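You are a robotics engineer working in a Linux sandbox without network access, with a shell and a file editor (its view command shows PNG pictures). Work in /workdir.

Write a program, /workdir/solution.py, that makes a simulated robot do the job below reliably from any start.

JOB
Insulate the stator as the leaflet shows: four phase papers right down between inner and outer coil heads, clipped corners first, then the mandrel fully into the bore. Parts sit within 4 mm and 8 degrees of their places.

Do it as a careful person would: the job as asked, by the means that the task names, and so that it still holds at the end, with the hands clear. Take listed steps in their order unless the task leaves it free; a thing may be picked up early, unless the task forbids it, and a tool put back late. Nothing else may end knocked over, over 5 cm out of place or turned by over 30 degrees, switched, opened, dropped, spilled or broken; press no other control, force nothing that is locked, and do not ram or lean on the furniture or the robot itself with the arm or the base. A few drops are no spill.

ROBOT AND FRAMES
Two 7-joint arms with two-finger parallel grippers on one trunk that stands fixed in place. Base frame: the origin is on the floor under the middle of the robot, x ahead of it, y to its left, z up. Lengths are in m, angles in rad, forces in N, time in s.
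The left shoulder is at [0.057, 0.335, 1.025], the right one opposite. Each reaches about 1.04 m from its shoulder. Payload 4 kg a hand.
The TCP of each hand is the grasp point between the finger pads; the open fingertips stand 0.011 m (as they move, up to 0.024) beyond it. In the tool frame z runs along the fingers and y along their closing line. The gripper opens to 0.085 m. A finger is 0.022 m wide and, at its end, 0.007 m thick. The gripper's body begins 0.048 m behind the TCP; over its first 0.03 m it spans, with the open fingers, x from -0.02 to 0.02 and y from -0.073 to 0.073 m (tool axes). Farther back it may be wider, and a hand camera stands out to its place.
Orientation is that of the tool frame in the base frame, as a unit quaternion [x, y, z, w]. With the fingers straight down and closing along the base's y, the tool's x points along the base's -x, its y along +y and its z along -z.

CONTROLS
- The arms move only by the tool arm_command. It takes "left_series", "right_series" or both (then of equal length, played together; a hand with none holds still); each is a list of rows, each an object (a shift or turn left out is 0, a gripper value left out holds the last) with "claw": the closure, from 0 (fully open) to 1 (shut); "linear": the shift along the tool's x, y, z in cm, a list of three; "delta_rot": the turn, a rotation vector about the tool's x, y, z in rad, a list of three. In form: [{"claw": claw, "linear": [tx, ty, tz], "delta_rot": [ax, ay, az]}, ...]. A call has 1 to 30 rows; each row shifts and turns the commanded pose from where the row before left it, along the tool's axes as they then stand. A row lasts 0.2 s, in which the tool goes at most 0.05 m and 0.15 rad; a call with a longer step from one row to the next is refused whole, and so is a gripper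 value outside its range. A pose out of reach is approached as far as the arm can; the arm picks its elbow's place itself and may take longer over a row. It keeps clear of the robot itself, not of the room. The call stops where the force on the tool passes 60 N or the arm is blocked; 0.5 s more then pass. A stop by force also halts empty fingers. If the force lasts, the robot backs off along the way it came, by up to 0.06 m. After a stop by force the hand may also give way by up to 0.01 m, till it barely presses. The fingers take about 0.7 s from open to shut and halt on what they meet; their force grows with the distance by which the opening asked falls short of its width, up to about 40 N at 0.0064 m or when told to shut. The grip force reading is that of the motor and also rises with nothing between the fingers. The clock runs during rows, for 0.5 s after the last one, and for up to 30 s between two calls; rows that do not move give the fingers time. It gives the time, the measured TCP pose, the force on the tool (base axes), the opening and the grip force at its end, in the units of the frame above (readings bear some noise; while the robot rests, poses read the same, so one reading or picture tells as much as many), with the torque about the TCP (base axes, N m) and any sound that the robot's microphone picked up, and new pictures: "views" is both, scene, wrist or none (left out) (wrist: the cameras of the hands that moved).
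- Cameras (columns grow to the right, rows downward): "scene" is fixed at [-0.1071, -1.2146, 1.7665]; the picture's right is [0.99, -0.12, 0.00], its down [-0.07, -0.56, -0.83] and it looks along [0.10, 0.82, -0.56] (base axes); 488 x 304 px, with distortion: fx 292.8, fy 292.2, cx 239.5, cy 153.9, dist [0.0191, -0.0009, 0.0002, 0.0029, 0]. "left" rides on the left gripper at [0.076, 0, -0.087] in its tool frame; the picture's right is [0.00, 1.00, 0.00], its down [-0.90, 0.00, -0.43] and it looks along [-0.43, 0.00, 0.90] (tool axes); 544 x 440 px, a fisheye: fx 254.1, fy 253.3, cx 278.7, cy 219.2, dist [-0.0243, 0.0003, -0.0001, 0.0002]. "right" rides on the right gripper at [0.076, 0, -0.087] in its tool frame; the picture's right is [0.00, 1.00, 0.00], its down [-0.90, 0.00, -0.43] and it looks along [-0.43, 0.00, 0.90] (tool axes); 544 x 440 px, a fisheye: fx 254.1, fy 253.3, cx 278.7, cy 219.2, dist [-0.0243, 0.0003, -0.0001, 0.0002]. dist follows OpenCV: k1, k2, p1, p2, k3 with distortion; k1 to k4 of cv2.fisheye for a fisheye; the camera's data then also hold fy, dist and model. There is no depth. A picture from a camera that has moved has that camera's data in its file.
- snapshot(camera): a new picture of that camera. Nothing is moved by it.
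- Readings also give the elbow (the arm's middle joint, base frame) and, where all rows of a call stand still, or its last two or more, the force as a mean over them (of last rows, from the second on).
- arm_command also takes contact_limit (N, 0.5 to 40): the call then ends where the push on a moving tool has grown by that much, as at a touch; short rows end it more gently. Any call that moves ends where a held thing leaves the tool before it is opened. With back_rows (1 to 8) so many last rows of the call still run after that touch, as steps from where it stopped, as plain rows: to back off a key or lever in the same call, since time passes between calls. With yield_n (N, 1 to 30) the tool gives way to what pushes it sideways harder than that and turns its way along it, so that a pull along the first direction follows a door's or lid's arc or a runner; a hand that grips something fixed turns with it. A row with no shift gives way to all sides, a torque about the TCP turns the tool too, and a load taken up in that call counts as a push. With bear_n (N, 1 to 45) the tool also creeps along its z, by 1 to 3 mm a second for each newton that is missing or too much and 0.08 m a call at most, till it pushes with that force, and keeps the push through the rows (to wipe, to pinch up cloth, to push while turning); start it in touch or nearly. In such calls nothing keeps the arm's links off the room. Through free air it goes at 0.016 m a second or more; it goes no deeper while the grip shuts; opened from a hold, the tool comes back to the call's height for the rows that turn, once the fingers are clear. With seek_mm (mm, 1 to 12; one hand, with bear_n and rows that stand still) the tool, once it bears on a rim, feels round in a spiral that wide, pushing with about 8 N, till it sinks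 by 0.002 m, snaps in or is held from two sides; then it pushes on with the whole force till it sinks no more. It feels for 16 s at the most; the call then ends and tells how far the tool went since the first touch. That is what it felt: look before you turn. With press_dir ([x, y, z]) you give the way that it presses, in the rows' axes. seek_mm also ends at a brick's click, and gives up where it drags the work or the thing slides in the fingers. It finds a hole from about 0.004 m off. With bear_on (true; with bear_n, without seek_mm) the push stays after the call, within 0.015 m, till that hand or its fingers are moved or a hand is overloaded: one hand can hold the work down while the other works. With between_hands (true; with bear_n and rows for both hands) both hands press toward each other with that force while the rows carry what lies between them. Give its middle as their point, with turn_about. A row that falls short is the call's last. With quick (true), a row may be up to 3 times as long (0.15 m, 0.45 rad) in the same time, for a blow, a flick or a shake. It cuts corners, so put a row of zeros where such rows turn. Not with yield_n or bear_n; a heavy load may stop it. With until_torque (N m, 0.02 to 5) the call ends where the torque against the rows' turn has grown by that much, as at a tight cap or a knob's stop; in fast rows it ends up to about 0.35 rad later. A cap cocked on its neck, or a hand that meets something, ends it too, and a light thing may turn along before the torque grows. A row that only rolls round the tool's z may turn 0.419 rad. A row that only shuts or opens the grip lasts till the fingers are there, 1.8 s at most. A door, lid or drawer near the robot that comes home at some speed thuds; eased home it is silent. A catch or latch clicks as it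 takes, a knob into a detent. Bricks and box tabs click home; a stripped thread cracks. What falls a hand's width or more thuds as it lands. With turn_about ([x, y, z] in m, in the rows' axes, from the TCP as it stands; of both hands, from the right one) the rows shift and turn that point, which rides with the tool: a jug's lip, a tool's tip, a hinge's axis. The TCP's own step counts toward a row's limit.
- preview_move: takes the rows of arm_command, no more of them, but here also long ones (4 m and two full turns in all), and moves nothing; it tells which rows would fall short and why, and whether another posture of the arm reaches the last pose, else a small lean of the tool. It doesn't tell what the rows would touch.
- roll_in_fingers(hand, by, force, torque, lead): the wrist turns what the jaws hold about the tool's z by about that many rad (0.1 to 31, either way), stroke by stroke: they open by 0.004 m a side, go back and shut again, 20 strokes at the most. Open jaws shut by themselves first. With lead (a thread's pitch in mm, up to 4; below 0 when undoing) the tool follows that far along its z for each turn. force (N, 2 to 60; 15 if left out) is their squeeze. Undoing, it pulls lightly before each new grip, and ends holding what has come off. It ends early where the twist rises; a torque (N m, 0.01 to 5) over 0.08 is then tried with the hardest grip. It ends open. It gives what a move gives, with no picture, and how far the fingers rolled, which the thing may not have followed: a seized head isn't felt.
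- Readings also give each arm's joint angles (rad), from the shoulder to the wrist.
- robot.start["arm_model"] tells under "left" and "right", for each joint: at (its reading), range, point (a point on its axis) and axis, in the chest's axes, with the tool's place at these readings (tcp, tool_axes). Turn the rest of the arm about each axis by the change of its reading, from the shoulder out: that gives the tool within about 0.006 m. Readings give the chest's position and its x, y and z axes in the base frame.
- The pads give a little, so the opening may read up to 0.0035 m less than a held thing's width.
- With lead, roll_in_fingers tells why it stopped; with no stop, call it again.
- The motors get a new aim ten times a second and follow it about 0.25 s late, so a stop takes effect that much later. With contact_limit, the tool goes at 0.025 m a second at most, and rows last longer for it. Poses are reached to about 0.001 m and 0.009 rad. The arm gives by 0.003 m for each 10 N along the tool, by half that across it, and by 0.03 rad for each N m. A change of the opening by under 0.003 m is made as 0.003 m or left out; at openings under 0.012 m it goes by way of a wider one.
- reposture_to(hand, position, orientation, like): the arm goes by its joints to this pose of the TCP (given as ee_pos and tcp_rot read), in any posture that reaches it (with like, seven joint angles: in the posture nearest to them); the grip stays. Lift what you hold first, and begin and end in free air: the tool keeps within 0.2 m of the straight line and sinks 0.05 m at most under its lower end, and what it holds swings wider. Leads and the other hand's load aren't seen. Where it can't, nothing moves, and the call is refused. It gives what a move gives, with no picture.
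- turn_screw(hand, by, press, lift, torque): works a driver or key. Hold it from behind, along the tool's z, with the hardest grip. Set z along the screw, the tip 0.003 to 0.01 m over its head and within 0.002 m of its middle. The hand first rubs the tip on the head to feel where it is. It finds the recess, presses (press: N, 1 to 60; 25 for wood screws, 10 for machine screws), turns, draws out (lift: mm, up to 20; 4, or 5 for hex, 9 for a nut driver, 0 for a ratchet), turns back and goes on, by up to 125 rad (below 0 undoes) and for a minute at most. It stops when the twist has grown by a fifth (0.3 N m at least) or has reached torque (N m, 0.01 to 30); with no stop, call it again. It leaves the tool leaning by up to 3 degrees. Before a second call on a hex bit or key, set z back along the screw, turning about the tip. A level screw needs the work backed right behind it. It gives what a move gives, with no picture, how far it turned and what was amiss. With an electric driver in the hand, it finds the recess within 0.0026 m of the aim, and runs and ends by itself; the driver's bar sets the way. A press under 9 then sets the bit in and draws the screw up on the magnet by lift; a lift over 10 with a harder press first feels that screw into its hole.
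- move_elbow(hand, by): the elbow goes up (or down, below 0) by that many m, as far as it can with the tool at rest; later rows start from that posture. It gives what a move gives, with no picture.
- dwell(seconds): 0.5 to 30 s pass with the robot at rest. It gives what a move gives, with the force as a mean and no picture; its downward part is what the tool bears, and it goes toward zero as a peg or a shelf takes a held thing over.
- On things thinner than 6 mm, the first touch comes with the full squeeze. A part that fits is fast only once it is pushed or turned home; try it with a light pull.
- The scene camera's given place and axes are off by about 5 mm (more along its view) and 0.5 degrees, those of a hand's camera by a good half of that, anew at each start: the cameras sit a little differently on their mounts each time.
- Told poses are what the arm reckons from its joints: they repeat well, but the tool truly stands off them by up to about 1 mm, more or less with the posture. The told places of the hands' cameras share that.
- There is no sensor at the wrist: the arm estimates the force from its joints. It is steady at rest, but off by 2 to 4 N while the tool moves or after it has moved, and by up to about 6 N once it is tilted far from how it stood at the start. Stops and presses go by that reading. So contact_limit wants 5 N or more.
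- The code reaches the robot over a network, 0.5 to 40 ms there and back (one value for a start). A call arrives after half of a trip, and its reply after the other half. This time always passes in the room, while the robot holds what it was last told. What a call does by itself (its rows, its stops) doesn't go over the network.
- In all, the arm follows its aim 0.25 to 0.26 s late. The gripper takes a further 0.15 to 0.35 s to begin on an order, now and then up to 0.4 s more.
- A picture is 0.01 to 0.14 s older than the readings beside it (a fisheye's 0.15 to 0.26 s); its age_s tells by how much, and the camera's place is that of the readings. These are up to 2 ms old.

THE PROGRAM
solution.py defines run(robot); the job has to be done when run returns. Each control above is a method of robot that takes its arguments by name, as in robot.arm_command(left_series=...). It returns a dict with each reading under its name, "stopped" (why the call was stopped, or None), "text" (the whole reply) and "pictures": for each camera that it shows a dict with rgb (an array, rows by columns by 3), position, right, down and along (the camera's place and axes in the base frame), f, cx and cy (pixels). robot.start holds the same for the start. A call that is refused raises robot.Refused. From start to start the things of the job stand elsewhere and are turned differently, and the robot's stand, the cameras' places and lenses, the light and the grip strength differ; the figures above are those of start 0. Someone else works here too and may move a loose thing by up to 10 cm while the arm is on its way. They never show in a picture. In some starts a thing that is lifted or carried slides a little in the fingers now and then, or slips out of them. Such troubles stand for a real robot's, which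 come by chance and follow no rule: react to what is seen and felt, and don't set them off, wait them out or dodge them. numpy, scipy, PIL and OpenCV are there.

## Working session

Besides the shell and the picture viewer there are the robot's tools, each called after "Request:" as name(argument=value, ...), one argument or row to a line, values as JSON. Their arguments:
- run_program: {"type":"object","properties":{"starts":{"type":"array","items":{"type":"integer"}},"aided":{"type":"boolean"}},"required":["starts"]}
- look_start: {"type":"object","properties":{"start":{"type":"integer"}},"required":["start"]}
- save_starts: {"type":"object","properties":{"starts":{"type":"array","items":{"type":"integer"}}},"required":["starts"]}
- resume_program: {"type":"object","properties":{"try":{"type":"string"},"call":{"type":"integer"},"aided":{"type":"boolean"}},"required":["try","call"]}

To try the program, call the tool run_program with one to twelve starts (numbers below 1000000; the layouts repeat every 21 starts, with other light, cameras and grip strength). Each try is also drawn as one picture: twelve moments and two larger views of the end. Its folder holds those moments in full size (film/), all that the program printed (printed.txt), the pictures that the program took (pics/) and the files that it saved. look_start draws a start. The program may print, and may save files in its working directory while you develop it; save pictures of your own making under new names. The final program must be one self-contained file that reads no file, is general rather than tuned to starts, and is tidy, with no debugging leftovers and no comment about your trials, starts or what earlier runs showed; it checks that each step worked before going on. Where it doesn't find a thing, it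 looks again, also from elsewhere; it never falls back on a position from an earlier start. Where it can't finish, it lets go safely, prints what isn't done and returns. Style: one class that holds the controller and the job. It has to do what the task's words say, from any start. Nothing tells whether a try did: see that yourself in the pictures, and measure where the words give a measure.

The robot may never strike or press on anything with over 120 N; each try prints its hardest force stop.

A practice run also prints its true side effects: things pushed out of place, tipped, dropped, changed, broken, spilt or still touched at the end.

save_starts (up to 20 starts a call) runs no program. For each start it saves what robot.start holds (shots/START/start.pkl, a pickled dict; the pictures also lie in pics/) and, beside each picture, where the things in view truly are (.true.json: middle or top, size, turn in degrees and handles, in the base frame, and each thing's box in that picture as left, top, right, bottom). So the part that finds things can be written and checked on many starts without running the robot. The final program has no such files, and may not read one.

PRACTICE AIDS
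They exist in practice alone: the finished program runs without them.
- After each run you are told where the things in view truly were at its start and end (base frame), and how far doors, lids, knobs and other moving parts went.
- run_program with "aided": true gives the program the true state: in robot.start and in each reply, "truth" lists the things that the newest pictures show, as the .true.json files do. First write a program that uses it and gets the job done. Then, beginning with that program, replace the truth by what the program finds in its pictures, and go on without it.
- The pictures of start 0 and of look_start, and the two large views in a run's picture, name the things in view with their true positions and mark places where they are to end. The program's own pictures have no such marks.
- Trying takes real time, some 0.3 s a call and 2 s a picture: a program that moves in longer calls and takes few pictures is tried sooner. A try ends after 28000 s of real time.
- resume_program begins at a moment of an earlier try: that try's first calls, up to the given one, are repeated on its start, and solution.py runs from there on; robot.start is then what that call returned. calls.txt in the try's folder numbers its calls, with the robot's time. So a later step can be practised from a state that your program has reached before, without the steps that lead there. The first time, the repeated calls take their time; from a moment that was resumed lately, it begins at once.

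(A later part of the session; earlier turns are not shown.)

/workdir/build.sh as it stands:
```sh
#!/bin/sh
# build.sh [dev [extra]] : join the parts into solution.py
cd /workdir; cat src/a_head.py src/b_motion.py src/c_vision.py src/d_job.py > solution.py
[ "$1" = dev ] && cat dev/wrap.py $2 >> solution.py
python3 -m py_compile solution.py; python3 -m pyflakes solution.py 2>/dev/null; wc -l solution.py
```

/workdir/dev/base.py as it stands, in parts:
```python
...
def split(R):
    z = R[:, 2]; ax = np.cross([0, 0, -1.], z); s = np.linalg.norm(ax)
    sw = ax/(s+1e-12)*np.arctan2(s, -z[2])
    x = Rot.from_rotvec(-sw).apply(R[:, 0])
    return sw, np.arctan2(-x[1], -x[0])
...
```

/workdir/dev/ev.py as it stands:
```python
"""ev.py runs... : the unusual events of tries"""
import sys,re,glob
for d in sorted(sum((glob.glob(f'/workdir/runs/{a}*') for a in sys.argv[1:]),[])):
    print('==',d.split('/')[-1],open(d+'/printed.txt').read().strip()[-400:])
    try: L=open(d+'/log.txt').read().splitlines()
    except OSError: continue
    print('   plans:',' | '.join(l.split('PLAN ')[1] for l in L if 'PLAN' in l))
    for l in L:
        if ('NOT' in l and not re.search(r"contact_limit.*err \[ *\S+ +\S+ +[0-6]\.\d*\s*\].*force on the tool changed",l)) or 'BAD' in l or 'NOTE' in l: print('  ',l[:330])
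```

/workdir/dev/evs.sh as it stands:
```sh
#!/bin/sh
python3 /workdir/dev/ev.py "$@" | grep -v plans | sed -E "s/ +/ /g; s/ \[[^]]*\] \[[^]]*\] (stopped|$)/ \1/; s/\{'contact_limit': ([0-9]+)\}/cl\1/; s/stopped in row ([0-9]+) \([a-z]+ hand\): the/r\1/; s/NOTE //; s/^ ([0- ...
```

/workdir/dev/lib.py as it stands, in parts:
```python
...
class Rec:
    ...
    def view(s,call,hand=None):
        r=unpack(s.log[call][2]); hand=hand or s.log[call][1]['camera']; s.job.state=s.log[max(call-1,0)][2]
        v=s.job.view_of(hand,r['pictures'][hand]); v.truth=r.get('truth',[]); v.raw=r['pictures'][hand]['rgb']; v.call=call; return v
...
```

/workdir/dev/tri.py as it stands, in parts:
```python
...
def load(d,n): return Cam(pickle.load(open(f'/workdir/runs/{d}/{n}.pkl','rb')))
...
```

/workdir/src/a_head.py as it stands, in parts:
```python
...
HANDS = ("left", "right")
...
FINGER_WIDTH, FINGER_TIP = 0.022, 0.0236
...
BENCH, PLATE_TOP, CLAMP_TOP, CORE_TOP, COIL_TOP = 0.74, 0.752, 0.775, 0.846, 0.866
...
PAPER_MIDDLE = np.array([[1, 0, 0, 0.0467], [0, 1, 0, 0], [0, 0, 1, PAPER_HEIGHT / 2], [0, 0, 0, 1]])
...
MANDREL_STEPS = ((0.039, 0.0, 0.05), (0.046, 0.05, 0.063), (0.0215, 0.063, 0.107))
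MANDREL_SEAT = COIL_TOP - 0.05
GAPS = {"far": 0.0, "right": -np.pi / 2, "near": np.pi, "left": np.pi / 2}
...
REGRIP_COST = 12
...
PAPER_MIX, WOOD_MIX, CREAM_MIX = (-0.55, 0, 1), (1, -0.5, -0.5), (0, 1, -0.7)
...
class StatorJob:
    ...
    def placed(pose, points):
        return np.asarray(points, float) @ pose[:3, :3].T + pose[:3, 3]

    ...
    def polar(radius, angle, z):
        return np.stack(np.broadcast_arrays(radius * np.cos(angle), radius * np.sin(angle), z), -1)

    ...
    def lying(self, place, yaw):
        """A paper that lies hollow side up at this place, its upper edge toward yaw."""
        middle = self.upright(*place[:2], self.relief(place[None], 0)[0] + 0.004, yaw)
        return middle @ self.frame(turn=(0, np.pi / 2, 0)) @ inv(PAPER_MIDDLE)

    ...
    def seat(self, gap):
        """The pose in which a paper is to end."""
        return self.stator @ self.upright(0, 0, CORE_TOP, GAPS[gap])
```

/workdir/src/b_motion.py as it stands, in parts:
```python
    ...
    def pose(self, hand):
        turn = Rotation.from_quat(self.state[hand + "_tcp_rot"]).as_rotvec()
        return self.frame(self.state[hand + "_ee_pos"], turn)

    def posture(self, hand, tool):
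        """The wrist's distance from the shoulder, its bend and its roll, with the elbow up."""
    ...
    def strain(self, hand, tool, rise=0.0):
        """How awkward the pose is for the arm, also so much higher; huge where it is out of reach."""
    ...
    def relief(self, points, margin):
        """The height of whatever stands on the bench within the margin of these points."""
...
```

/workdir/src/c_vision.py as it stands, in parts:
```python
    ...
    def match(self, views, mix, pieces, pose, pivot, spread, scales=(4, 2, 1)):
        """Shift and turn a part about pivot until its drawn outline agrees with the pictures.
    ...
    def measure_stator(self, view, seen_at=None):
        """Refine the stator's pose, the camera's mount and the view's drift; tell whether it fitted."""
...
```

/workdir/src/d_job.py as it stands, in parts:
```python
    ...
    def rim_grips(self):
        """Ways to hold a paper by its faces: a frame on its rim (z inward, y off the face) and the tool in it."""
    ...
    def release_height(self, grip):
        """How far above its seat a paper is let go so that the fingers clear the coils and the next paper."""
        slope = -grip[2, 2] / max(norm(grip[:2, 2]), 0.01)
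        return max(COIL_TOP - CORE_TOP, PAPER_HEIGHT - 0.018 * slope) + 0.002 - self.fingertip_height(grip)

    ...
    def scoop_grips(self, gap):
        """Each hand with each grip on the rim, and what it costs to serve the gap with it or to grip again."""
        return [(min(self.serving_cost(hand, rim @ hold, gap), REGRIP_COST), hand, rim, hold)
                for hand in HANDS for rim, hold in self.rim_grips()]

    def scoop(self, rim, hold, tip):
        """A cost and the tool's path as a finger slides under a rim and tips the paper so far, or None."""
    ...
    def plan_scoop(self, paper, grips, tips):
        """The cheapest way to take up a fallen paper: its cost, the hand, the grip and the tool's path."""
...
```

Request:
run_program(
  starts=[7,4],
  aided=true,
)

```text
start 7: the program ran to its end; ended at 85 s after 44 calls; force stops 0; side effects: none; picture: runs/033_start7/film.png
truly, at the start (base frame, m): curved phase paper middle [0.5, 0.022, 0.77], turned 19.0 degrees; curved phase paper middle [0.538, 0.035, 0.77], turned 19.0 degrees; curved phase paper middle [0.575, 0.048, 0.77], turned 19.0 degrees; curved phase paper middle [0.613, 0.061, 0.77], turned 19.0 degrees; short stepped mandrel middle [0.558, -0.345, 0.793], turned -78.0 degrees; phase paper holder middle [0.555, 0.041, 0.752], turned 19.0 degrees; cream terminal board middle [0.61, 0.33, 0.751], turned -10.0 degrees; brown spares mailer right inner wall middle [0.6, 0.448, 0.741], turned to 0.0 degrees (shut 90.0, open 0.0); brown spares mailer right wall top middle [0.6, 0.48, 0.741], turned to 0.0 degrees (shut 90.0, open 0.0)
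truly, at the end (base frame, m): curved phase paper middle [0.499, 0.022, 0.77], turned 19.0 degrees; curved phase paper middle [0.537, 0.035, 0.77], turned 19.0 degrees; curved phase paper middle [0.463, -0.121, 0.744], turned 72.0 degrees; curved phase paper middle [0.613, 0.061, 0.77], turned 19.0 degrees; short stepped mandrel middle [0.558, -0.345, 0.793], turned -78.0 degrees; phase paper holder middle [0.554, 0.041, 0.752], turned 19.0 degrees; ball bearing middle [0.56, -0.59, 0.744], turned -90.0 degrees; brown spares mailer right front ear middle [0.516, 0.52, 0.741], turned to -0.0 degrees (shut 90.0, open 0.0); brass spacer middle [0.65, -0.58, 0.744], turned -90.0 degrees; leaflet middle [0.936, -0.131, 0.873], turned -88.0 degrees; brown spares mailer right inner wall middle [0.6, 0.448, 0.741], turned to 0.0 degrees (shut 90.0, open 0.0); brown spares mailer right wall top middle [0.6, 0.48, 0.741], turned to 0.0 degrees (shut 90.0, open 0.0); brown spares mailer front wall middle [0.515, 0.63, 0.741], turned to 0.0 degrees (shut 90.0, open 0.0); brown spares mailer right outer wall middle [0.6, 0.512, 0.741], turned to -0.0 degrees (shut 90.0, open 0.0)
truly, parts that move: brown spares mailer right inner wall turns from 90 (shut) to 0 (open) degrees: 0 at the start, 0 to 0 on the way, 0 at the end; brown spares mailer right wall top turns from 90 (shut) to 0 (open) degrees: 0 at the start, 0 to 0 on the way, 0 at the end; brown spares mailer right front ear turns from 90 (shut) to 0 (open) degrees: -0 at the start, -0 to -0 on the way, -0 at the end; brown spares mailer right outer wall turns from 90 (shut) to 0 (open) degrees: -0 at the start, -0 to -0 on the way, -0 at the end; brown spares mailer front wall turns from 90 (shut) to 0 (open) degrees: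 0 at the start, 0 to 0 on the way, 0 at the end
boat:1

start 4: the program ran to its end; ended at 1025 s after 514 calls; force stops 0; side effects: none; picture: runs/033_start4/film.png
truly, at the start (base frame, m): curved phase paper middle [0.538, 0.212, 0.77], turned 11.0 degrees; curved phase paper middle [0.578, 0.219, 0.77], turned 11.0 degrees; curved phase paper middle [0.617, 0.227, 0.77], turned 11.0 degrees; curved phase paper middle [0.656, 0.234, 0.77], turned 11.0 degrees; short stepped mandrel middle [0.747, -0.201, 0.793], turned -173.0 degrees; phase paper holder middle [0.596, 0.223, 0.752], turned 11.0 degrees
truly, at the end (base frame, m): curved phase paper middle [0.542, 0.176, 0.744], turned 111.0 degrees; curved phase paper middle [0.577, 0.238, 0.77], turned -2.0 degrees; curved phase paper middle [0.618, 0.241, 0.77], turned 0.0 degrees; curved phase paper middle [0.657, 0.242, 0.77], turned 1.0 degrees; short stepped mandrel middle [0.747, -0.201, 0.793], turned -173.0 degrees; phase paper holder middle [0.596, 0.242, 0.752], turned 1.0 degrees; cream terminal board middle [0.66, 0.48, 0.751], turned -10.0 degrees; ball bearing middle [0.61, -0.44, 0.744], turned -90.0 degrees; ball bearing middle [0.61, -0.51, 0.744], turned -90.0 degrees; preload washer middle [0.61, -0.59, 0.759], turned -90.0 degrees
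truly, parts that move: brown spares mailer right inner wall turns from 90 (shut) to 0 (open) degrees: 0 at the start, 0 to 0 on the way, 0 at the end; brown spares mailer right wall top turns from 90 (shut) to 0 (open) degrees: 0 at the start, 0 to 0 on the way, 0 at the end; brown spares mailer right front ear turns from 90 (shut) to 0 (open) degrees: -0 at the start, -0 to -0 on the way, -0 at the end; brown spares mailer right outer wall turns from 90 (shut) to 0 (open) degrees: -0 at the start, -0 to -0 on the way, -0 at the end
(0.78,1,0):[1,1] (0.78,1,4):[1,1] (0.78,2,0):[0,1] (0.78,2,4):[1,1] (0.78,3,0):[1,1] (0.78,3,4):[0,1] (0.92,1,0):[1,1] (0.92,1,4):[0,1] (0.92,2,0):[1,1] (0.92,2,4):[1,0] (0.92,3,0):[1,1] (0.92,3,4):[1,1]
```

```bash
cd /workdir; ./build.sh dev
```

```text
1443 solution.py
```

Request:
run_program(
  starts=[56,57,58,59,60,61,62],
  aided=true,
)

```text
start 56: the program ran to its end; ended at 369 s after 250 calls; force stops 0; side effects: none; picture: runs/034_start56/film.png
truly, at the start (base frame, m): curved phase paper middle [0.564, 0.157, 0.77], turned 19.0 degrees; curved phase paper middle [0.602, 0.169, 0.77], turned 19.0 degrees; curved phase paper middle [0.64, 0.182, 0.77], turned 19.0 degrees; curved phase paper middle [0.678, 0.195, 0.77], turned 19.0 degrees; short stepped mandrel middle [0.717, -0.214, 0.793], turned -70.0 degrees; phase paper holder middle [0.619, 0.175, 0.752], turned 19.0 degrees; cream terminal board middle [0.56, 0.38, 0.751], turned -10.0 degrees; brown spares mailer right inner wall middle [0.55, 0.498, 0.741], turned to 0.0 degrees (shut 90.0, open 0.0); brown spares mailer right wall top middle [0.55, 0.53, 0.741], turned to 0.0 degrees (shut 90.0, open 0.0); brown spares mailer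 right outer wall middle [0.55, 0.562, 0.741], turned to -0.0 degrees (shut 90.0, open 0.0)
truly, at the end (base frame, m): curved phase paper middle [0.62, -0.023, 0.864], turned 91.0 degrees; curved phase paper middle [0.667, -0.071, 0.864], turned 1.0 degrees; curved phase paper middle [0.62, -0.119, 0.864], turned -90.0 degrees; curved phase paper middle [0.574, -0.068, 0.864], turned 178.0 degrees; short stepped mandrel middle [0.619, -0.07, 0.869], turned -51.0 degrees; brown spares mailer right front ear middle [0.466, 0.57, 0.741], turned to -0.0 degrees (shut 90.0, open 0.0); ball bearing middle [0.51, -0.54, 0.744], turned -90.0 degrees; brown spares mailer right inner wall middle [0.55, 0.498, 0.741], turned to 0.0 degrees (shut 90.0, open 0.0); cream terminal board middle [0.56, 0.38, 0.751], turned -10.0 degrees; brown spares mailer right wall top middle [0.55, 0.53, 0.741], turned to 0.0 degrees (shut 90.0, open 0.0); ball bearing middle [0.51, -0.61, 0.744], turned -90.0 degrees; brown spares mailer right outer wall middle [0.55, 0.562, 0.741], turned to -0.0 degrees (shut 90.0, open 0.0); brass spacer middle [0.6, -0.53, 0.744], turned -90.0 degrees
truly, parts that move: brown spares mailer right inner wall turns from 90 (shut) to 0 (open) degrees: 0 at the start, 0 to 0 on the way, 0 at the end; brown spares mailer right wall top turns from 90 (shut) to 0 (open) degrees: 0 at the start, 0 to 0 on the way, 0 at the end; brown spares mailer right outer wall turns from 90 (shut) to 0 (open) degrees: -0 at the start, -0 to -0 on the way, -0 at the end; brown spares mailer right front ear turns from 90 (shut) to 0 (open) degrees: -0 at the start, -0 to -0 on the way, -0 at the end; brown spares mailer right back ear turns from 90 (shut) to 0 (open) degrees: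 0 at the start, 0 to 0 on the way, 0 at the end; brown spares mailer right lid wing turns from 90 (shut) to 0 (open) degrees: 0 at the start, 0 to 0 on the way, 0 at the end
ERR [1.1, 2.3, 2.1, 0.3] 1.1 todo [] time 369.4 calls 251

start 57: the program ran to its end; ended at 258 s after 167 calls; force stops 0; side effects: none; picture: runs/034_start57/film.png
truly, at the start (base frame, m): curved phase paper middle [0.696, -0.348, 0.77], turned -72.0 degrees; curved phase paper middle [0.708, -0.386, 0.77], turned -72.0 degrees; curved phase paper middle [0.721, -0.424, 0.77], turned -72.0 degrees; curved phase paper middle [0.733, -0.462, 0.77], turned -72.0 degrees; short stepped mandrel middle [0.506, -0.627, 0.793], turned -131.0 degrees
truly, at the end (base frame, m): curved phase paper middle [0.599, -0.42, 0.864], turned 43.0 degrees; curved phase paper middle [0.599, -0.485, 0.864], turned -44.0 degrees; curved phase paper middle [0.532, -0.42, 0.864], turned 137.0 degrees; curved phase paper middle [0.533, -0.485, 0.864], turned -136.0 degrees; short stepped mandrel middle [0.565, -0.452, 0.869], turned -111.0 degrees
truly, parts that move: brown spares mailer right inner wall turns from 90 (shut) to 0 (open) degrees: 0 at the start, 0 to 0 on the way, 0 at the end
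ERR [0.4, 0.6, 1.2, 0.8] 1.4 todo [] time 257.6 calls 168

start 58: the program ran to its end; ended at 338 s after 220 calls; force stops 0; side effects: none; picture: runs/034_start58/film.png
truly, at the start (base frame, m): curved phase paper middle [0.572, -0.006, 0.77], turned 20.0 degrees; curved phase paper middle [0.61, 0.007, 0.77], turned 20.0 degrees; curved phase paper middle [0.648, 0.021, 0.77], turned 20.0 degrees; curved phase paper middle [0.685, 0.034, 0.77], turned 20.0 degrees; short stepped mandrel middle [0.717, -0.36, 0.793], turned -119.0 degrees; phase paper holder middle [0.627, 0.013, 0.752], turned 20.0 degrees; cream terminal board middle [0.66, 0.33, 0.751], turned -10.0 degrees
truly, at the end (base frame, m): curved phase paper middle [0.721, -0.167, 0.864], turned -90.0 degrees; curved phase paper middle [0.673, -0.119, 0.864], turned 180.0 degrees; curved phase paper middle [0.72, -0.073, 0.864], turned 90.0 degrees; curved phase paper middle [0.767, -0.12, 0.864], turned 1.0 degrees; short stepped mandrel middle [0.72, -0.119, 0.869], turned -99.0 degrees; brown spares mailer right front ear middle [0.566, 0.52, 0.741], turned to -0.0 degrees (shut 90.0, open 0.0)
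truly, parts that move: brown spares mailer right front ear turns from 90 (shut) to 0 (open) degrees: -0 at the start, -0 to -0 on the way, -0 at the end; brown spares mailer right inner wall turns from 90 (shut) to 0 (open) degrees: 0 at the start, 0 to 0 on the way, 0 at the end; brown spares mailer right wall top turns from 90 (shut) to 0 (open) degrees: 0 at the start, 0 to 0 on the way, 0 at the end
Stopped: the mandrel was not found. Not done: mandrel.
ERR [0.3, 1.0, 1.1, 0.3] 1.1 todo ['mandrel'] time 338.2 calls 221

start 59: the program ran to its end; ended at 1400 s after 720 calls; force stops 0; side effects: none; picture: runs/034_start59/film.png
truly, at the start (base frame, m): curved phase paper middle [0.538, 0.272, 0.77], turned -8.0 degrees; curved phase paper middle [0.577, 0.266, 0.77], turned -8.0 degrees; curved phase paper middle [0.617, 0.261, 0.77], turned -8.0 degrees; curved phase paper middle [0.657, 0.255, 0.77], turned -8.0 degrees; short stepped mandrel middle [0.627, -0.09, 0.793], turned -80.0 degrees; phase paper holder middle [0.596, 0.264, 0.752], turned -8.0 degrees
truly, at the end (base frame, m): curved phase paper middle [0.72, 0.127, 0.864], turned 91.0 degrees; curved phase paper middle [0.721, 0.033, 0.864], turned -91.0 degrees; curved phase paper middle [0.673, 0.079, 0.864], turned 179.0 degrees; curved phase paper middle [0.767, 0.08, 0.864], turned 1.0 degrees; short stepped mandrel middle [0.719, 0.08, 0.869], turned -60.0 degrees; preload washer middle [0.61, -0.54, 0.759], turned -90.0 degrees; ball bearing middle [0.61, -0.46, 0.744], turned -90.0 degrees; ball bearing middle [0.61, -0.39, 0.744], turned -90.0 degrees; washer rest middle [0.61, -0.54, 0.749], turned -90.0 degrees
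truly, parts that move: brown spares mailer right inner wall turns from 90 (shut) to 0 (open) degrees: 0 at the start, 0 to 0 on the way, 0 at the end; brown spares mailer right wall top turns from 90 (shut) to 0 (open) degrees: 0 at the start, 0 to 0 on the way, 0 at the end; brown spares mailer right outer wall turns from 90 (shut) to 0 (open) degrees: -0 at the start, -0 to -0 on the way, -0 at the end
ERR [0.3, 1.1, 1.1, 0.3] 1.1 todo [] time 1399.5 calls 720

start 60: the program ran to its end; ended at 370 s after 251 calls; force stops 0; side effects: none; picture: runs/034_start60/film.png
truly, at the start (base frame, m): curved phase paper middle [0.599, 0.151, 0.77], turned 2.0 degrees; curved phase paper middle [0.639, 0.153, 0.77], turned 2.0 degrees; curved phase paper middle [0.679, 0.154, 0.77], turned 2.0 degrees; curved phase paper middle [0.719, 0.156, 0.77], turned 2.0 degrees; short stepped mandrel middle [0.615, -0.208, 0.793], turned -53.0 degrees; cream terminal board middle [0.66, 0.43, 0.751], turned -10.0 degrees; phase paper holder middle [0.657, 0.154, 0.752], turned 2.0 degrees
truly, at the end (base frame, m): curved phase paper middle [0.721, -0.067, 0.864], turned -90.0 degrees; curved phase paper middle [0.673, -0.02, 0.864], turned -180.0 degrees; curved phase paper middle [0.719, 0.027, 0.864], turned 89.0 degrees; curved phase paper middle [0.767, -0.021, 0.864], turned 1.0 degrees; short stepped mandrel middle [0.719, -0.02, 0.869], turned -43.0 degrees; ball bearing middle [0.61, -0.49, 0.744], turned -90.0 degrees
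truly, parts that move: brown spares mailer right inner wall turns from 90 (shut) to 0 (open) degrees: 0 at the start, 0 to 0 on the way, 0 at the end; brown spares mailer right wall top turns from 90 (shut) to 0 (open) degrees: 0 at the start, 0 to 0 on the way, 0 at the end; brown spares mailer right outer wall turns from 90 (shut) to 0 (open) degrees: -0 at the start, -0 to -0 on the way, -0 at the end; brown spares mailer right back ear turns from 90 (shut) to 0 (open) degrees: 0 at the start, 0 to 0 on the way, 0 at the end
Stopped: the mandrel was not found. Not done: mandrel.
ERR [1.0, 1.1, 0.3, 1.1] 1.1 todo ['mandrel'] time 369.7 calls 252

start 61: the program ran to its end; ended at 302 s after 196 calls; force stops 0; side effects: none; picture: runs/034_start61/film.png
truly, at the start (base frame, m): curved phase paper middle [0.637, 0.209, 0.77], turned -4.0 degrees; curved phase paper middle [0.677, 0.206, 0.77], turned -4.0 degrees; curved phase paper middle [0.717, 0.204, 0.77], turned -4.0 degrees; curved phase paper middle [0.756, 0.201, 0.77], turned -4.0 degrees; short stepped mandrel middle [0.598, -0.183, 0.793], turned -110.0 degrees; cream terminal board middle [0.61, 0.48, 0.751], turned -10.0 degrees; phase paper holder middle [0.695, 0.205, 0.752], turned -4.0 degrees
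truly, at the end (base frame, m): curved phase paper middle [0.671, -0.017, 0.864], turned -90.0 degrees; curved phase paper middle [0.67, 0.077, 0.864], turned 89.0 degrees; curved phase paper middle [0.622, 0.03, 0.864], turned -179.0 degrees; curved phase paper middle [0.717, 0.031, 0.864], turned 1.0 degrees; short stepped mandrel middle [0.67, 0.03, 0.869], turned -100.0 degrees; ball bearing middle [0.56, -0.44, 0.744], turned -90.0 degrees; ball bearing middle [0.56, -0.51, 0.744], turned -90.0 degrees; preload washer middle [0.56, -0.59, 0.759], turned -90.0 degrees; cream terminal board middle [0.61, 0.48, 0.751], turned -10.0 degrees; washer rest middle [0.56, -0.59, 0.749], turned -90.0 degrees
truly, parts that move: brown spares mailer right inner wall turns from 90 (shut) to 0 (open) degrees: 0 at the start, 0 to 0 on the way, 0 at the end; brown spares mailer right wall top turns from 90 (shut) to 0 (open) degrees: 0 at the start, 0 to 0 on the way, 0 at the end
Stopped: the mandrel was not found. Not done: mandrel.
ERR [0.9, 0.9, 1.3, 0.3] 0.5 todo ['mandrel'] time 301.6 calls 197

start 62: the program ran to its end; ended at 300 s after 193 calls; force stops 0; side effects: none; picture: runs/034_start62/film.png
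truly, at the start (base frame, m): curved phase paper middle [0.605, 0.149, 0.77], turned 25.0 degrees; curved phase paper middle [0.641, 0.166, 0.77], turned 25.0 degrees; curved phase paper middle [0.677, 0.183, 0.77], turned 25.0 degrees; curved phase paper middle [0.713, 0.2, 0.77], turned 25.0 degrees; short stepped mandrel middle [0.635, -0.258, 0.793], turned 177.0 degrees; phase paper holder middle [0.658, 0.174, 0.752], turned 25.0 degrees; cream terminal board middle [0.66, 0.43, 0.751], turned -10.0 degrees
truly, at the end (base frame, m): curved phase paper middle [0.719, -0.067, 0.864], turned -91.0 degrees; curved phase paper middle [0.673, -0.02, 0.864], turned 180.0 degrees; curved phase paper middle [0.721, 0.026, 0.864], turned 90.0 degrees; curved phase paper middle [0.767, -0.017, 0.864], turned 2.0 degrees; short stepped mandrel middle [0.719, -0.021, 0.869], turned -113.0 degrees; ball bearing middle [0.61, -0.49, 0.744], turned -90.0 degrees
truly, parts that move: brown spares mailer right inner wall turns from 90 (shut) to 0 (open) degrees: 0 at the start, 0 to 0 on the way, 0 at the end; brown spares mailer right wall top turns from 90 (shut) to 0 (open) degrees: 0 at the start, 0 to 0 on the way, 0 at the end; brown spares mailer right outer wall turns from 90 (shut) to 0 (open) degrees: -0 at the start, -0 to -0 on the way, -0 at the end; brown spares mailer right back ear turns from 90 (shut) to 0 (open) degrees: 0 at the start, 0 to 0 on the way, 0 at the end; brown spares mailer right front ear turns from 90 (shut) to 0 (open) degrees: -0 at the start, -0 to -0 on the way, -0 at the end; brown spares mailer right lid wing turns from 90 (shut) to 0 (open) degrees: 0 at the start, 0 to 0 on the way, 0 at the end
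ERR [3.1, 1.0, 0.3, 1.2] 1.5 todo [] time 300.2 calls 194
```

```bash
cd /workdir; for s in 56 57 58 59 60 61 62; do echo "== $s"; tac runs/034_start$s/log.txt | awk '/play.*contact_limit.: 14/{exit} {print}' | tac | grep -E "match mandrel \[0\.[0-9]+ +-?0\.[0-9]+ +0\.8|bore" | sed -E 's/ +/ /g; s/yaw.*tilt [0-9.]+//; s/moved.*TRUE/TRUE/' | cut -c1-100; done
```

```text
== 56
249 365.0 INSPECT bore
== 57
166 254.8 INSPECT bore
== 58
203 313.1 NOTE inspect failed bore
== 59
714 1390.3 match mandrel [0.72 0.0801 0.8695]  c 0 l 0.00 TRUE-est [-1. -0.1 -0.5] -60.0 0
718 1395.6 match mandrel [0.7194 0.0804 0.868 ]  c 25 l 0.60 TRUE-est [-0.4 -0.4 1. ] -60.0 0
718 1395.6 INSPECT bore
== 60
234 349.8 NOTE inspect failed bore
== 61
167 266.6 match mandrel [0.6706 0.0302 0.8695]  c 0 l 0.00 TRUE-est [-0.6 -0.2 -0.5] -100.0 0
171 271.2 match mandrel [0.6703 0.0304 0.8681]  c 25 l 0.52 TRUE-est [-0.3 -0.4 0.9] -100.0 0
175 277.5 match mandrel [0.6706 0.0303 0.8683]  c 27 l 0.56 TRUE-est [-0.6 -0.3 0.7] -100.0 0
179 282.3 match mandrel [0.6707 0.03 0.8681]  c 29 l 0.58 TRUE-est [-0.7 0. 0.9] -100.0 0
179 282.3 NOTE inspect failed bore
== 62
192 295.7 INSPECT bore
```

```bash
cd /workdir; W=130 dev/evs.sh 034_start5[6-9] 034_start6 | grep -v "^ *[0-9]* stray" | head -90
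```

```text
== 034_start56 ERR [1.1, 2.3, 2.1, 0.3] 1.1 todo [] time 369.4 calls 251
126 play left 18 NOT [ 0.615 -0.021 0.96 ] err [-51.9 181.3 -49. ] 1.254 [-0.6, -0.9, 1.1] 0.0 r4 held thing left the tool
139 inspect failed left 0
208 play right 14 NOT [ 0.62 -0.07 0.995] err [ 97.9 -145.3 -59. ] 0.349 [-1.1, -1.0, 1.4] 0.0171 r4 held thing left the tool
221 inspect failed bore
243 play right 20 cl14 NOT [ 0.618 -0.071 0.899] err [1. 0.6 7.4] 0.004 [-1.7, -3.6, 8.7] 0.0415 
245 play right 4 NOT [ 0.619 -0.07 0.946] err [-0.2 -1. -7.5] 0.0 [0.5, 0.2, 0.1] 0.06 
== 034_start57 ERR [0.4, 0.6, 1.2, 0.8] 1.4 todo [] time 257.6 calls 168
160 play right 20 cl14 NOT [ 0.564 -0.452 0.9 ] err [ 1.9 -0.3 7.3] 0.004 [0.9, -0.1, -0.8] 0.0416 r20 touch
== 034_start58 Stopped: the mandrel was not found. Not done: mandrel.
ERR [0.3, 1.0, 1.1, 0.3] 1.1 todo ['mandrel'] time 338.2 calls 221
189 play right 20 cl14 NOT [ 0.719 -0.12 0.9 ] err [1.2 1.3 7.2] 0.008 [-2.4, -1.0, 7.5] 0.0416 
191 play right 4 NOT [ 0.72 -0.118 0.947] err [-0.3 -0.8 -6.1] 0.008 [-0.6, 1.2, 1.2] 0.0601 
203 inspect failed bore
== 034_start59 ERR [0.3, 1.1, 1.1, 0.3] 1.1 todo [] time 1399.5 calls 720
85 play left 34 NOT [0.672 0.087 0.96 ] err [-14.3 44.9 -0.3] 0.83 [-0.4, 0.2, -0.8] 0.0 r27 held thing left the tool
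98 inspect failed near 0
124 play left 34 NOT [0.672 0.087 0.96 ] err [-20.7 27.7 -0.5] 0.472 [-0.1, 1.1, 0.8] 0.0 r30 held thing left the tool
137 inspect failed near 0
180 nudged to [0.5868 0.097 0.748 ]
197 nudged to [0.5794 0.0551 0.748 ]
206 scoop 21.1 right tip [48. 15. 8.] dir [ 0.4 -0.9 0. ] serve 100
222 laid [array([ 0.5498, -0.0598, 0.74 ])]
230 scoop 14.2 right tip [ 45. -22. 16.] dir [0.3 0.7 0.6] serve 100
245 laid [array([ 0.5498, -0.0598, 0.74 ])]
253 scoop 13.9 right tip [ 48. -15. 34.] dir [0.4 0.9 0. ] serve 100
266 laid [array([ 0.5498, -0.0598, 0.74 ])]
274 scoop 14.0 right tip [45. 22. 26.] dir [ 0.3 -0.7 -0.6] serve 4
289 laid [array([ 0.5498, -0.0598, 0.74 ])]
297 scoop 14.2 right tip [48. 15. 8.] dir [ 0.4 -0.9 0. ] serve 100
310 laid [array([ 0.5498, -0.0598, 0.74 ])]
318 scoop 14.0 right tip [ 45. -22. 16.] dir [0.3 0.7 0.6] serve 100
333 laid [array([ 0.5498, -0.0598, 0.74 ])]
341 scoop 13.8 right tip [ 48. -15. 34.] dir [0.4 0.9 0. ] serve 100
356 laid [array([ 0.5498, -0.0598, 0.74 ])]
364 scoop 14.0 right tip [45. 22. 26.] dir [ 0.3 -0.7 -0.6] serve 4
380 laid [array([ 0.5498, -0.0598, 0.74 ])]
388 scoop 13.6 right tip [48. 15. 8.] dir [ 0.4 -0.9 0. ] serve 100
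401 laid [array([ 0.5498, -0.0598, 0.74 ])]
409 scoop 14.0 right tip [ 45. -22. 16.] dir [0.3 0.7 0.6] serve 100
425 laid [array([ 0.5498, -0.0598, 0.74 ])]
433 scoop 13.9 right tip [ 48. -15. 34.] dir [0.4 0.9 0. ] serve 100
446 laid [array([ 0.5498, -0.0598, 0.74 ])]
454 scoop 14.1 right tip [ 48. -15. 34.] dir [0.4 0.9 0. ] serve 100
468 laid [array([ 0.5498, -0.0598, 0.74 ])]
476 scoop 13.6 right tip [ 48. -15. 34.] dir [0.4 0.9 0. ] serve 100
490 laid [array([ 0.5498, -0.0598, 0.74 ])]
498 scoop 13.9 right tip [ 48. -15. 34.] dir [0.4 0.9 0. ] serve 100
512 laid [array([ 0.5498, -0.0598, 0.74 ])]
518 unwind right [ 0.54 -0.18 0.99] [0.5 1.2 1.9] [-0.8 1.1 -1.6 1.6 0.6 1.1 0.8] -> [-0.8 1.1 -1.6 1.6 0.6 1.1 0.8] [0.001 0.004]
524 scoop 13.9 right tip [45. 22. 26.] dir [ 0.3 -0.7 -0.6] serve 4
535 play right 42 NOT [ 0.525 -0.033 0.96 ] err [ 20.8 -54.4 0.1] 2.764 [1.1, -1.7, -2.6] 0.0 r8 held thing left the tool
537 laid []
562 scoop 5.8 left tip [50. 8. 32.] dir [-0. 0.6 -0.8] serve 164
582 grip off [-6. 0. 7.] lean 43 tip 34.4
625 scoop 12.0 left tip [ 48. -15. 11.] dir [0. 0. 1.] serve 100
638 laid [array([0.5499, 0.0101, 0.74 ])]
646 scoop 5.8 left tip [45. 22. 26.] dir [ 0.3 -0.7 -0.6] serve 0
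653 play left 6 cl12 NOT [0.544 0.03 0.774] err [-7.9 3.3 -3.2] 0.004 [-0.6, -1.2, 2.6] 0.0196 r4 touch
712 play left 20 cl14 NOT [0.719 0.079 0.899] err [ 0.3 -0.1 7.6] 0.005 [-1.8, 1.5, 6.2] 0.042 
714 play left 5 NOT [0.719 0.079 0.947] err [-0.9 -0.2 -7. ] 0.0 [-0.2, 0.4, -0.9] 0.0604 
== 034_start60 Stopped: the mandrel was not found. Not done: mandrel.
ERR [1.0, 1.1, 0.3, 1.1] 1.1 todo ['mandrel'] time 369.7 calls 252
29 play left 6 NOT [0.718 0.172 0.822] err [-0.4 -0. -0.3] 0.001 [-1.1, 0.9, -1.9] 0.0 r6 held thing left the tool
42 inspect failed far 0
84 play left 22 NOT [ 0.702 -0.066 0.96 ] err [-65.6 202.2 -23.2] 1.615 [-0.9, 1.7, -1.0] 0.0 r5 held thing left the tool
97 inspect failed right 0
220 play left 20 cl14 NOT [ 0.718 -0.019 0.9 ] err [ 0.5 -0.6 7.2] 0.008 [-2.2, 0.2, 5.1] 0.0421 
222 play left 5 NOT [ 0.718 -0.019 0.947] err [-1. 0.7 -7.6] 0.009 [0.5, 0.8, -0.5] 0.0603 
234 inspect failed bore
== 034_start61 Stopped: the mandrel was not found. Not done: mandrel.
ERR [0.9, 0.9, 1.3, 0.3] 0.5 todo ['mandrel'] time 301.6 calls 197
128 grip off [-3. 1. 10.] lean 20 tip 25.2
179 inspect failed bore
== 034_start62 ERR [3.1, 1.0, 0.3, 1.2] 1.5 todo [] time 300.2 calls 194
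37 grip off [-6. 1. 12.] lean 41 tip 28.1
186 play right 20 cl14 NOT [ 0.719 -0.02 0.9 ] err [0.7 0.1 6.9] 0.003 [-1.6, -0.9, 3.4] 0.042 
```

```bash
cd /workdir; cat dev/show.py; python3 dev/show.py 2 3 crop=140,80,420,330 034_start61 167 171 175 179 && cp pics/a.png pics/b.png; python3 - <<'E'
exec(open('/workdir/dev/lib.py').read())
for n in ('034_start58','034_start60','034_start61','034_start59'):
    R=Rec(n); print(n,R.shots[-10:])
E
```

```text
"""show.py scale cols [crop=x0,y0,x1,y1] [nofit] run call call run call ..."""
exec(open('/workdir/dev/lib.py').read())
ims=[];crop=None;fits=True
for a in sys.argv[3:]:
    if a.startswith('crop='): crop=list(map(int,a[5:].split(',')))
    elif a=='nofit': fits=False
    elif a.isdigit(): ims.append(R.shown(int(a),float(sys.argv[1]),crop,fits))
    else: R=Rec(a)
sheet(ims,int(sys.argv[2]))
034_start58 [171, 176, 186, 195, 199, 203, 207, 211, 215, 219]
034_start60 [203, 208, 217, 226, 230, 234, 238, 242, 246, 250]
034_start61 [150, 155, 163, 171, 175, 179, 183, 187, 191, 195]
034_start59 [669, 676, 678, 683, 687, 691, 695, 700, 709, 718]Traceback (most recent call last):
  File "/workdir/dev/show.py", line 7, in <module>
    elif a.isdigit(): ims.append(R.shown(int(a),float(sys.argv[1]),crop,fits))
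                                 ~~~~~~~^^^^^^^^^^^^^^^^^^^^^^^^^^^^^^^^^^^^^
  File "<string>", line 16, in shown
  File "<string>", line 13, in view
KeyError: 'camera'
```

```bash
cd /workdir; python3 dev/show.py 2 3 crop=150,60,410,280 034_start61 171 175 179 034_start58 195 199 203
```

```text
(no output)
```

View /workdir/pics/a.png

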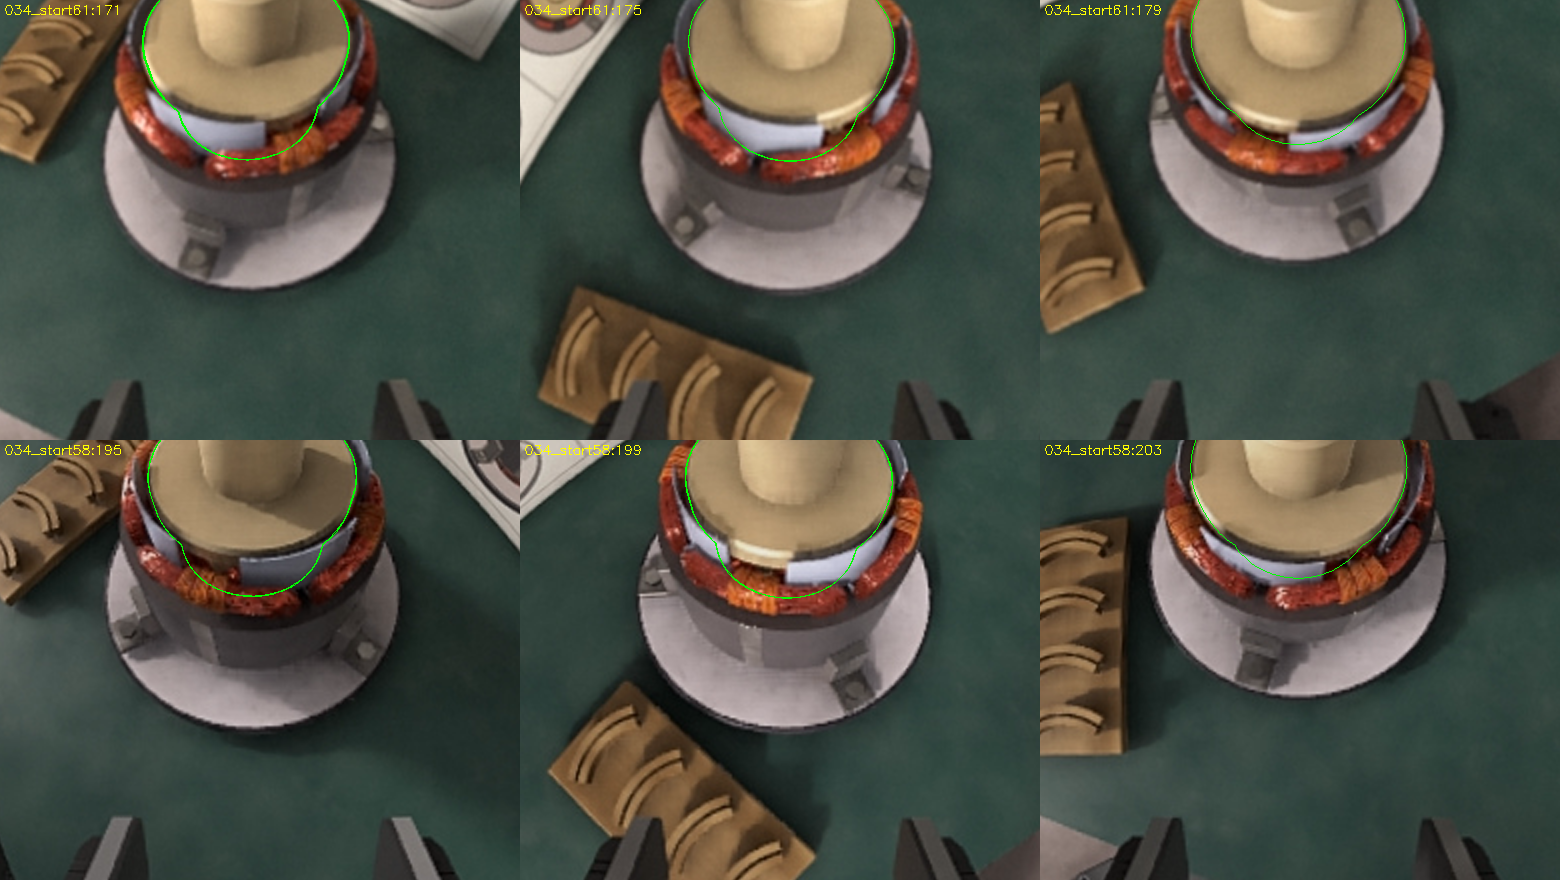

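```bash
cd /workdir; cat > dev/t20.py <<'E'
exec(open('/workdir/dev/lib.py').read())
from multiprocessing import Pool
def pieces(s,hidden):
    a=np.linspace(0,2*np.pi,48,endpoint=False)
    return np.array([np.concatenate([s.polar(r-0.001,a,z) for z in (max(lo,hidden),hi-0.001)]) for r,lo,hi in MANDREL_STEPS if hi>hidden])
def one(n):
    R=Rec(n); s=R.job; out=[]
    k=[i for i,l in enumerate(R.log) if l[1].get('contact_limit')==14]
    if not k: return ''
    shots=[i for i in R.shots if i>k[-1]][:3]
    if n=='034_start56': shots=[i for i in R.shots if 208<i<=221]+shots
    for c in shots:
        v=R.view(c); s.active=v.hand; s.measure_stator(v); o=[]
        for h in (0,0.051,0.057,0.061):
            f=s.match([v],CREAM_MIX,pieces(s,h),s.bore,s.bore,(0.0005,0.0005,0.01,0,0,0)); o.append('%2d %.2f %4.1f'%(f.contrast,f.likeness,1000*(f.pose[2,3]-MANDREL_SEAT)))
        out.append('%s %d: '%(n,c)+' | '.join(o))
    return '\n'.join(out)
with Pool(2) as P: print('\n'.join(P.map(one,[d.split('/')[-1] for d in sorted(glob.glob('/workdir/runs/034*')+glob.glob('/workdir/runs/028*'))])))
E
python3 dev/t20.py
```

```text
028_start100 167: 47 0.89 -2.5 | 47 0.89 -2.6 | 47 0.89 -2.2 | 46 0.88 -2.2
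034_start56 213:  5 0.23 -11.7 |  2 0.12 11.5 |  2 0.10 10.1 |  0 0.03 11.4
034_start56 217:  7 0.25 -12.0 |  7 0.26 -12.4 |  5 0.19 -12.0 |  5 0.21 -12.2
034_start56 221:  1 0.05 13.2 |  1 0.07 14.8 |  1 0.07 15.1 |  1 0.07 14.8
034_start56 249: 28 0.65 -1.3 | 32 0.70 -1.7 | 40 0.85 -1.5 | 40 0.86 -0.7
034_start57 166: 37 0.76 -2.1 | 33 0.66 -1.8 | 37 0.74 -2.7 | 40 0.79 -2.3
034_start58 195: 25 0.57 -0.9 | 28 0.61 -0.5 | 33 0.71 -1.1 | 41 0.83 -1.2
034_start58 199: 24 0.49 -1.7 | 29 0.53 -1.2 | 31 0.56 -1.0 | 38 0.70 -1.6
034_start58 203: 32 0.65 -1.0 | 32 0.62 -1.3 | 38 0.75 -1.2 | 40 0.79 -1.0
034_start59 718: 26 0.60 -1.3 | 28 0.64 -1.2 | 28 0.63 -1.7 | 36 0.78 -1.8
034_start60 226: 25 0.56 -1.2 | 27 0.59 -1.2 | 28 0.61 -1.3 | 34 0.71 -1.4
034_start60 230: 30 0.64 -1.3 | 33 0.67 -1.0 | 32 0.66 -1.4 | 37 0.75 -1.4
034_start60 234: 28 0.59 -2.0 | 32 0.63 -1.8 | 35 0.69 -2.1 | 38 0.75 -2.0
034_start61 171: 25 0.52 -1.9 | 25 0.51 -1.9 | 29 0.56 -1.7 | 35 0.68 -1.4
034_start61 175: 29 0.62 -1.6 | 32 0.65 -1.4 | 27 0.55 -1.3 | 33 0.67 -1.5
034_start61 179: 35 0.66 -2.5 | 42 0.74 -2.6 | 43 0.78 -2.2 | 43 0.78 -1.6
034_start62 192: 23 0.67 -2.4 | 25 0.71 -2.3 | 27 0.75 -2.6 | 30 0.83 -2.4
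```

```bash
cd /workdir; cat > dev/t21.py <<'E'
exec(open('/workdir/dev/lib.py').read())
d=pickle.load(open('/workdir/runs/034_start59/record.pkl','rb'))
R=Rec('034_start59'); s=R.job; s.state=R.log[0][2]
paper,s.holder,s.mandrel,b=d['cases'][4][:4]; s.belief=b
print(b[:3],s.mandrel[:3,3],s.holder[:3,3],(paper@PAPER_MIDDLE)[:3,3])
for gap in GAPS:
    G=[c for c in s.scoop_grips(gap) if c[0]<REGRIP_COST]
    print(gap,[(round(c[0]),c[1][0],(s.placed(c[2]@c[3],(0,0,FINGER_TIP))*1000).round().astype(int).tolist()[1:],'end' if abs(c[2][2,2])<0.5 else 'top') for c in sorted(G,key=lambda c:c[0])][:14])
G=[c for c in s.scoop_grips('near') if c[0]<REGRIP_COST and abs(c[2][2,2])<0.5]
for y in (-0.14,-0.07,0,0.07):
    place=s.placed(s.stator,(-0.17,y,BENCH)); print(y,s.relief(place[None],0.035),[round(s.plan_scoop(s.lying(place,a),G,[0.45])[0]) for a in np.radians(np.arange(0,360,20))])
E
python3 dev/t21.py; grep -E "NOTE stray" runs/034_start59/log.txt | sed -E 's/ +/ /g' | cut -c1-90 | head -22
```

```text
[ 0.7199  0.08   -0.0007] [ 0.6285 -0.0936  0.74  ] [0.5918 0.2653 0.    ] [ 0.5453 -0.0547  0.7449]
far [(0, 'l', [22, 26], 'end'), (0, 'r', [-22, 26], 'end'), (0, 'l', [7, 32], 'top'), (1, 'r', [-7, 32], 'top'), (2, 'l', [22, 26], 'end'), (2, 'r', [-22, 26], 'end'), (2, 'l', [7, 32], 'top'), (2, 'l', [5, 29], 'top'), (3, 'r', [-7, 32], 'top'), (4, 'l', [5, 29], 'top')]
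right [(0, 'l', [-5, 29], 'top'), (0, 'l', [23, 32], 'top'), (0, 'r', [-22, 26], 'end'), (0, 'r', [-7, 32], 'top'), (0, 'l', [10, 29], 'top'), (0, 'r', [8, 32], 'top'), (1, 'r', [10, 29], 'top'), (1, 'l', [25, 29], 'top'), (1, 'r', [25, 29], 'top'), (1, 'l', [8, 32], 'top'), (1, 'r', [-5, 29], 'top'), (2, 'l', [23, 32], 'top'), (2, 'r', [-22, 26], 'end'), (2, 'r', [-7, 32], 'top')]
near [(0, 'l', [8, 32], 'top'), (0, 'l', [10, 29], 'top'), (0, 'l', [23, 32], 'top'), (0, 'l', [25, 29], 'top'), (0, 'r', [-23, 32], 'top'), (0, 'r', [-8, 32], 'top'), (0, 'l', [-5, 29], 'top'), (1, 'l', [-7, 32], 'top'), (1, 'l', [-15, 25], 'top'), (1, 'l', [0, 25], 'top'), (1, 'r', [-25, 29], 'top'), (1, 'l', [-25, 29], 'top'), (2, 'l', [15, 25], 'top'), (2, 'r', [-10, 29], 'top')]
left [(0, 'l', [-25, 29], 'top'), (0, 'l', [-10, 29], 'top'), (0, 'l', [5, 29], 'top'), (0, 'l', [22, 26], 'end'), (0, 'r', [-8, 32], 'top'), (0, 'l', [7, 32], 'top'), (1, 'r', [7, 32], 'top'), (2, 'l', [15, 25], 'top'), (2, 'l', [22, 26], 'end'), (2, 'r', [-8, 32], 'top'), (2, 'l', [7, 32], 'top'), (2, 'l', [5, 29], 'top'), (3, 'l', [-8, 32], 'top'), (3, 'r', [7, 32], 'top')]
-0.14 [0.74] [100, 100, 100, 100, 100, 100, 100, 100, 100, 100, 100, 100, 100, 100, 100, 100, 100, 100]
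-0.07 [0.74] [100, 100, 100, 100, 100, 100, 100, 100, 100, 100, 100, 100, 100, 100, 100, 100, 100, 100]
0 [0.74] [100, 100, 100, 100, 100, 100, 100, 100, 100, 100, 100, 100, 100, 100, 100, 100, 100, 100]
0.07 [0.74] [100, 100, 100, 100, 100, 100, 100, 100, 100, 100, 100, 100, 100, 100, 100, 100, 100, 100]
161 253.0 NOTE stray [0.6048 0.0748 0.7475] up [-0.92 -0.39 -0.01] yaw 90
189 312.5 NOTE stray [0.5991 0.0809 0.7449] up [-0.97 -0.23 -0. ] yaw 94
206 362.6 NOTE stray [0.5913 0.0665 0.7439] up [-1. -0.08 -0. ] yaw 77
230 418.4 NOTE stray [ 0.5361 -0.0552 0.7443] up [-1. -0.04 -0.01] yaw 41
253 473.8 NOTE stray [ 0.5453 -0.0547 0.7449] up [-1. 0.01 0.02] yaw -116
274 517.6 NOTE stray [ 0.5467 -0.058 0.7443] up [-1. 0.04 0.02] yaw -138
297 573.3 NOTE stray [ 0.5454 -0.0532 0.7444] up [-1. -0.02 -0.02] yaw 61
318 617.2 NOTE stray [ 0.546 -0.0567 0.7444] up [-1. -0.06 -0.01] yaw 39
341 673.5 NOTE stray [ 0.5448 -0.0556 0.7451] up [-1. 0.01 0.01] yaw -116
364 719.1 NOTE stray [ 0.5466 -0.0589 0.7447] up [-1. 0.03 0.03] yaw -140
388 776.6 NOTE stray [ 0.546 -0.0556 0.7451] up [-1. 0. -0.02] yaw 58
409 820.2 NOTE stray [ 0.5471 -0.0584 0.7447] up [-1. -0.03 -0.02] yaw 40
433 877.2 NOTE stray [ 0.5447 -0.0558 0.745 ] up [-1. 0.01 0.02] yaw -116
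454 921.1 NOTE stray [ 0.5467 -0.0586 0.7445] up [-1. 0.01 0.03] yaw -143
476 966.4 NOTE stray [ 0.5446 -0.0567 0.7448] up [-1. -0.01 0.03] yaw -137
498 1011.6 NOTE stray [ 0.5475 -0.0579 0.7446] up [-1. 0. 0.03] yaw -138
524 1071.5 NOTE stray [ 0.5466 -0.0569 0.7444] up [-1. 0.04 0.02] yaw -138
562 1139.2 NOTE stray [ 0.5585 -0.0432 0.7447] up [ 1. 0.01 -0.01] yaw 59
625 1239.5 NOTE stray [0.5723 0.1514 0.758 ] up [-0. 0. -1.] yaw 126
646 1286.0 NOTE stray [0.5525 0.0028 0.7438] up [-1. -0.05 -0.01] yaw 70
```

```bash
cd /workdir; cat > dev/t21.py <<'E'
exec(open('/workdir/dev/lib.py').read())
d=pickle.load(open('/workdir/runs/034_start59/record.pkl','rb'))
R=Rec('034_start59'); s=R.job; s.state=R.log[0][2]
paper,s.holder,s.mandrel,b=d['cases'][4][:4]; s.belief=b
for rim,hold in s.rim_grips():
    g=rim@hold
    if abs(rim[2,2])<0.5 and s.release_height(g)<0.012:
        print((s.placed(g,(0,0,FINGER_TIP))*1000).round(),g[:3,2].round(2),g[:3,0].round(2),'rel %.4f'%s.release_height(g),[(h[0],round(s.strain(h,s.seat('near')@g,0.035),1),np.round(s.posture(h,s.seat('near')@g),2).tolist()) for h in HANDS])
G=[c for c in s.scoop_grips('near') if c[0]<REGRIP_COST and abs(c[2][2,2])<0.5]; print(len(G))
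place=s.placed(s.stator,(-0.17,0,BENCH))
for c in G: print([(s.scoop(s.lying(place,a)@c[2],c[3],0.45) or [None])[0] for a in np.radians(np.arange(0,360,40))])
E
python3 dev/t21.py
```

```text
[45. 22. 26.] [ 0.31 -0.7  -0.64] [ 0.26 -0.59  0.76] rel 0.0057 [('l', 152.6, [0.88, 2.35, 2.34]), ('r', 104.4, [0.74, 1.77, 1.63])]
[45. 22. 26.] [ 0.31 -0.7  -0.64] [-0.26  0.59 -0.76] rel 0.0057 [('l', 152.1, [0.88, 2.35, -0.8]), ('r', 104.4, [0.74, 1.77, -1.51])]
[46. 19. 44.] [ 0.38 -0.86  0.34] [-0.14  0.31  0.94] rel 0.0106 [('l', 196.3, [0.96, 2.65, 1.47]), ('r', 112.0, [0.79, 1.92, 1.8])]
[46. 19. 44.] [ 0.38 -0.86  0.34] [ 0.14 -0.31 -0.94] rel 0.0106 [('l', 196.3, [0.96, 2.65, -1.67]), ('r', 112.0, [0.79, 1.92, -1.34])]
[ 46. -19.  44.] [0.38 0.86 0.34] [ 0.14  0.31 -0.94] rel 0.0106 [('l', 117.0, [0.78, 2.12, 1.4]), ('r', 249.9, [1.06, 2.76, 1.81])]
[ 46. -19.  44.] [0.38 0.86 0.34] [-0.14 -0.31  0.94] rel 0.0106 [('l', 117.0, [0.78, 2.12, -1.75]), ('r', 249.9, [1.06, 2.76, -1.33])]
[ 45. -22.  26.] [ 0.31  0.7  -0.64] [-0.26 -0.59 -0.76] rel 0.0057 [('l', 103.3, [0.72, 1.78, 1.18]), ('r', 190.2, [0.98, 2.41, 0.63])]
[ 45. -22.  26.] [ 0.31  0.7  -0.64] [0.26 0.59 0.76] rel 0.0057 [('l', 103.3, [0.72, 1.78, -1.96]), ('r', 191.9, [0.98, 2.41, -2.52])]
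0
```

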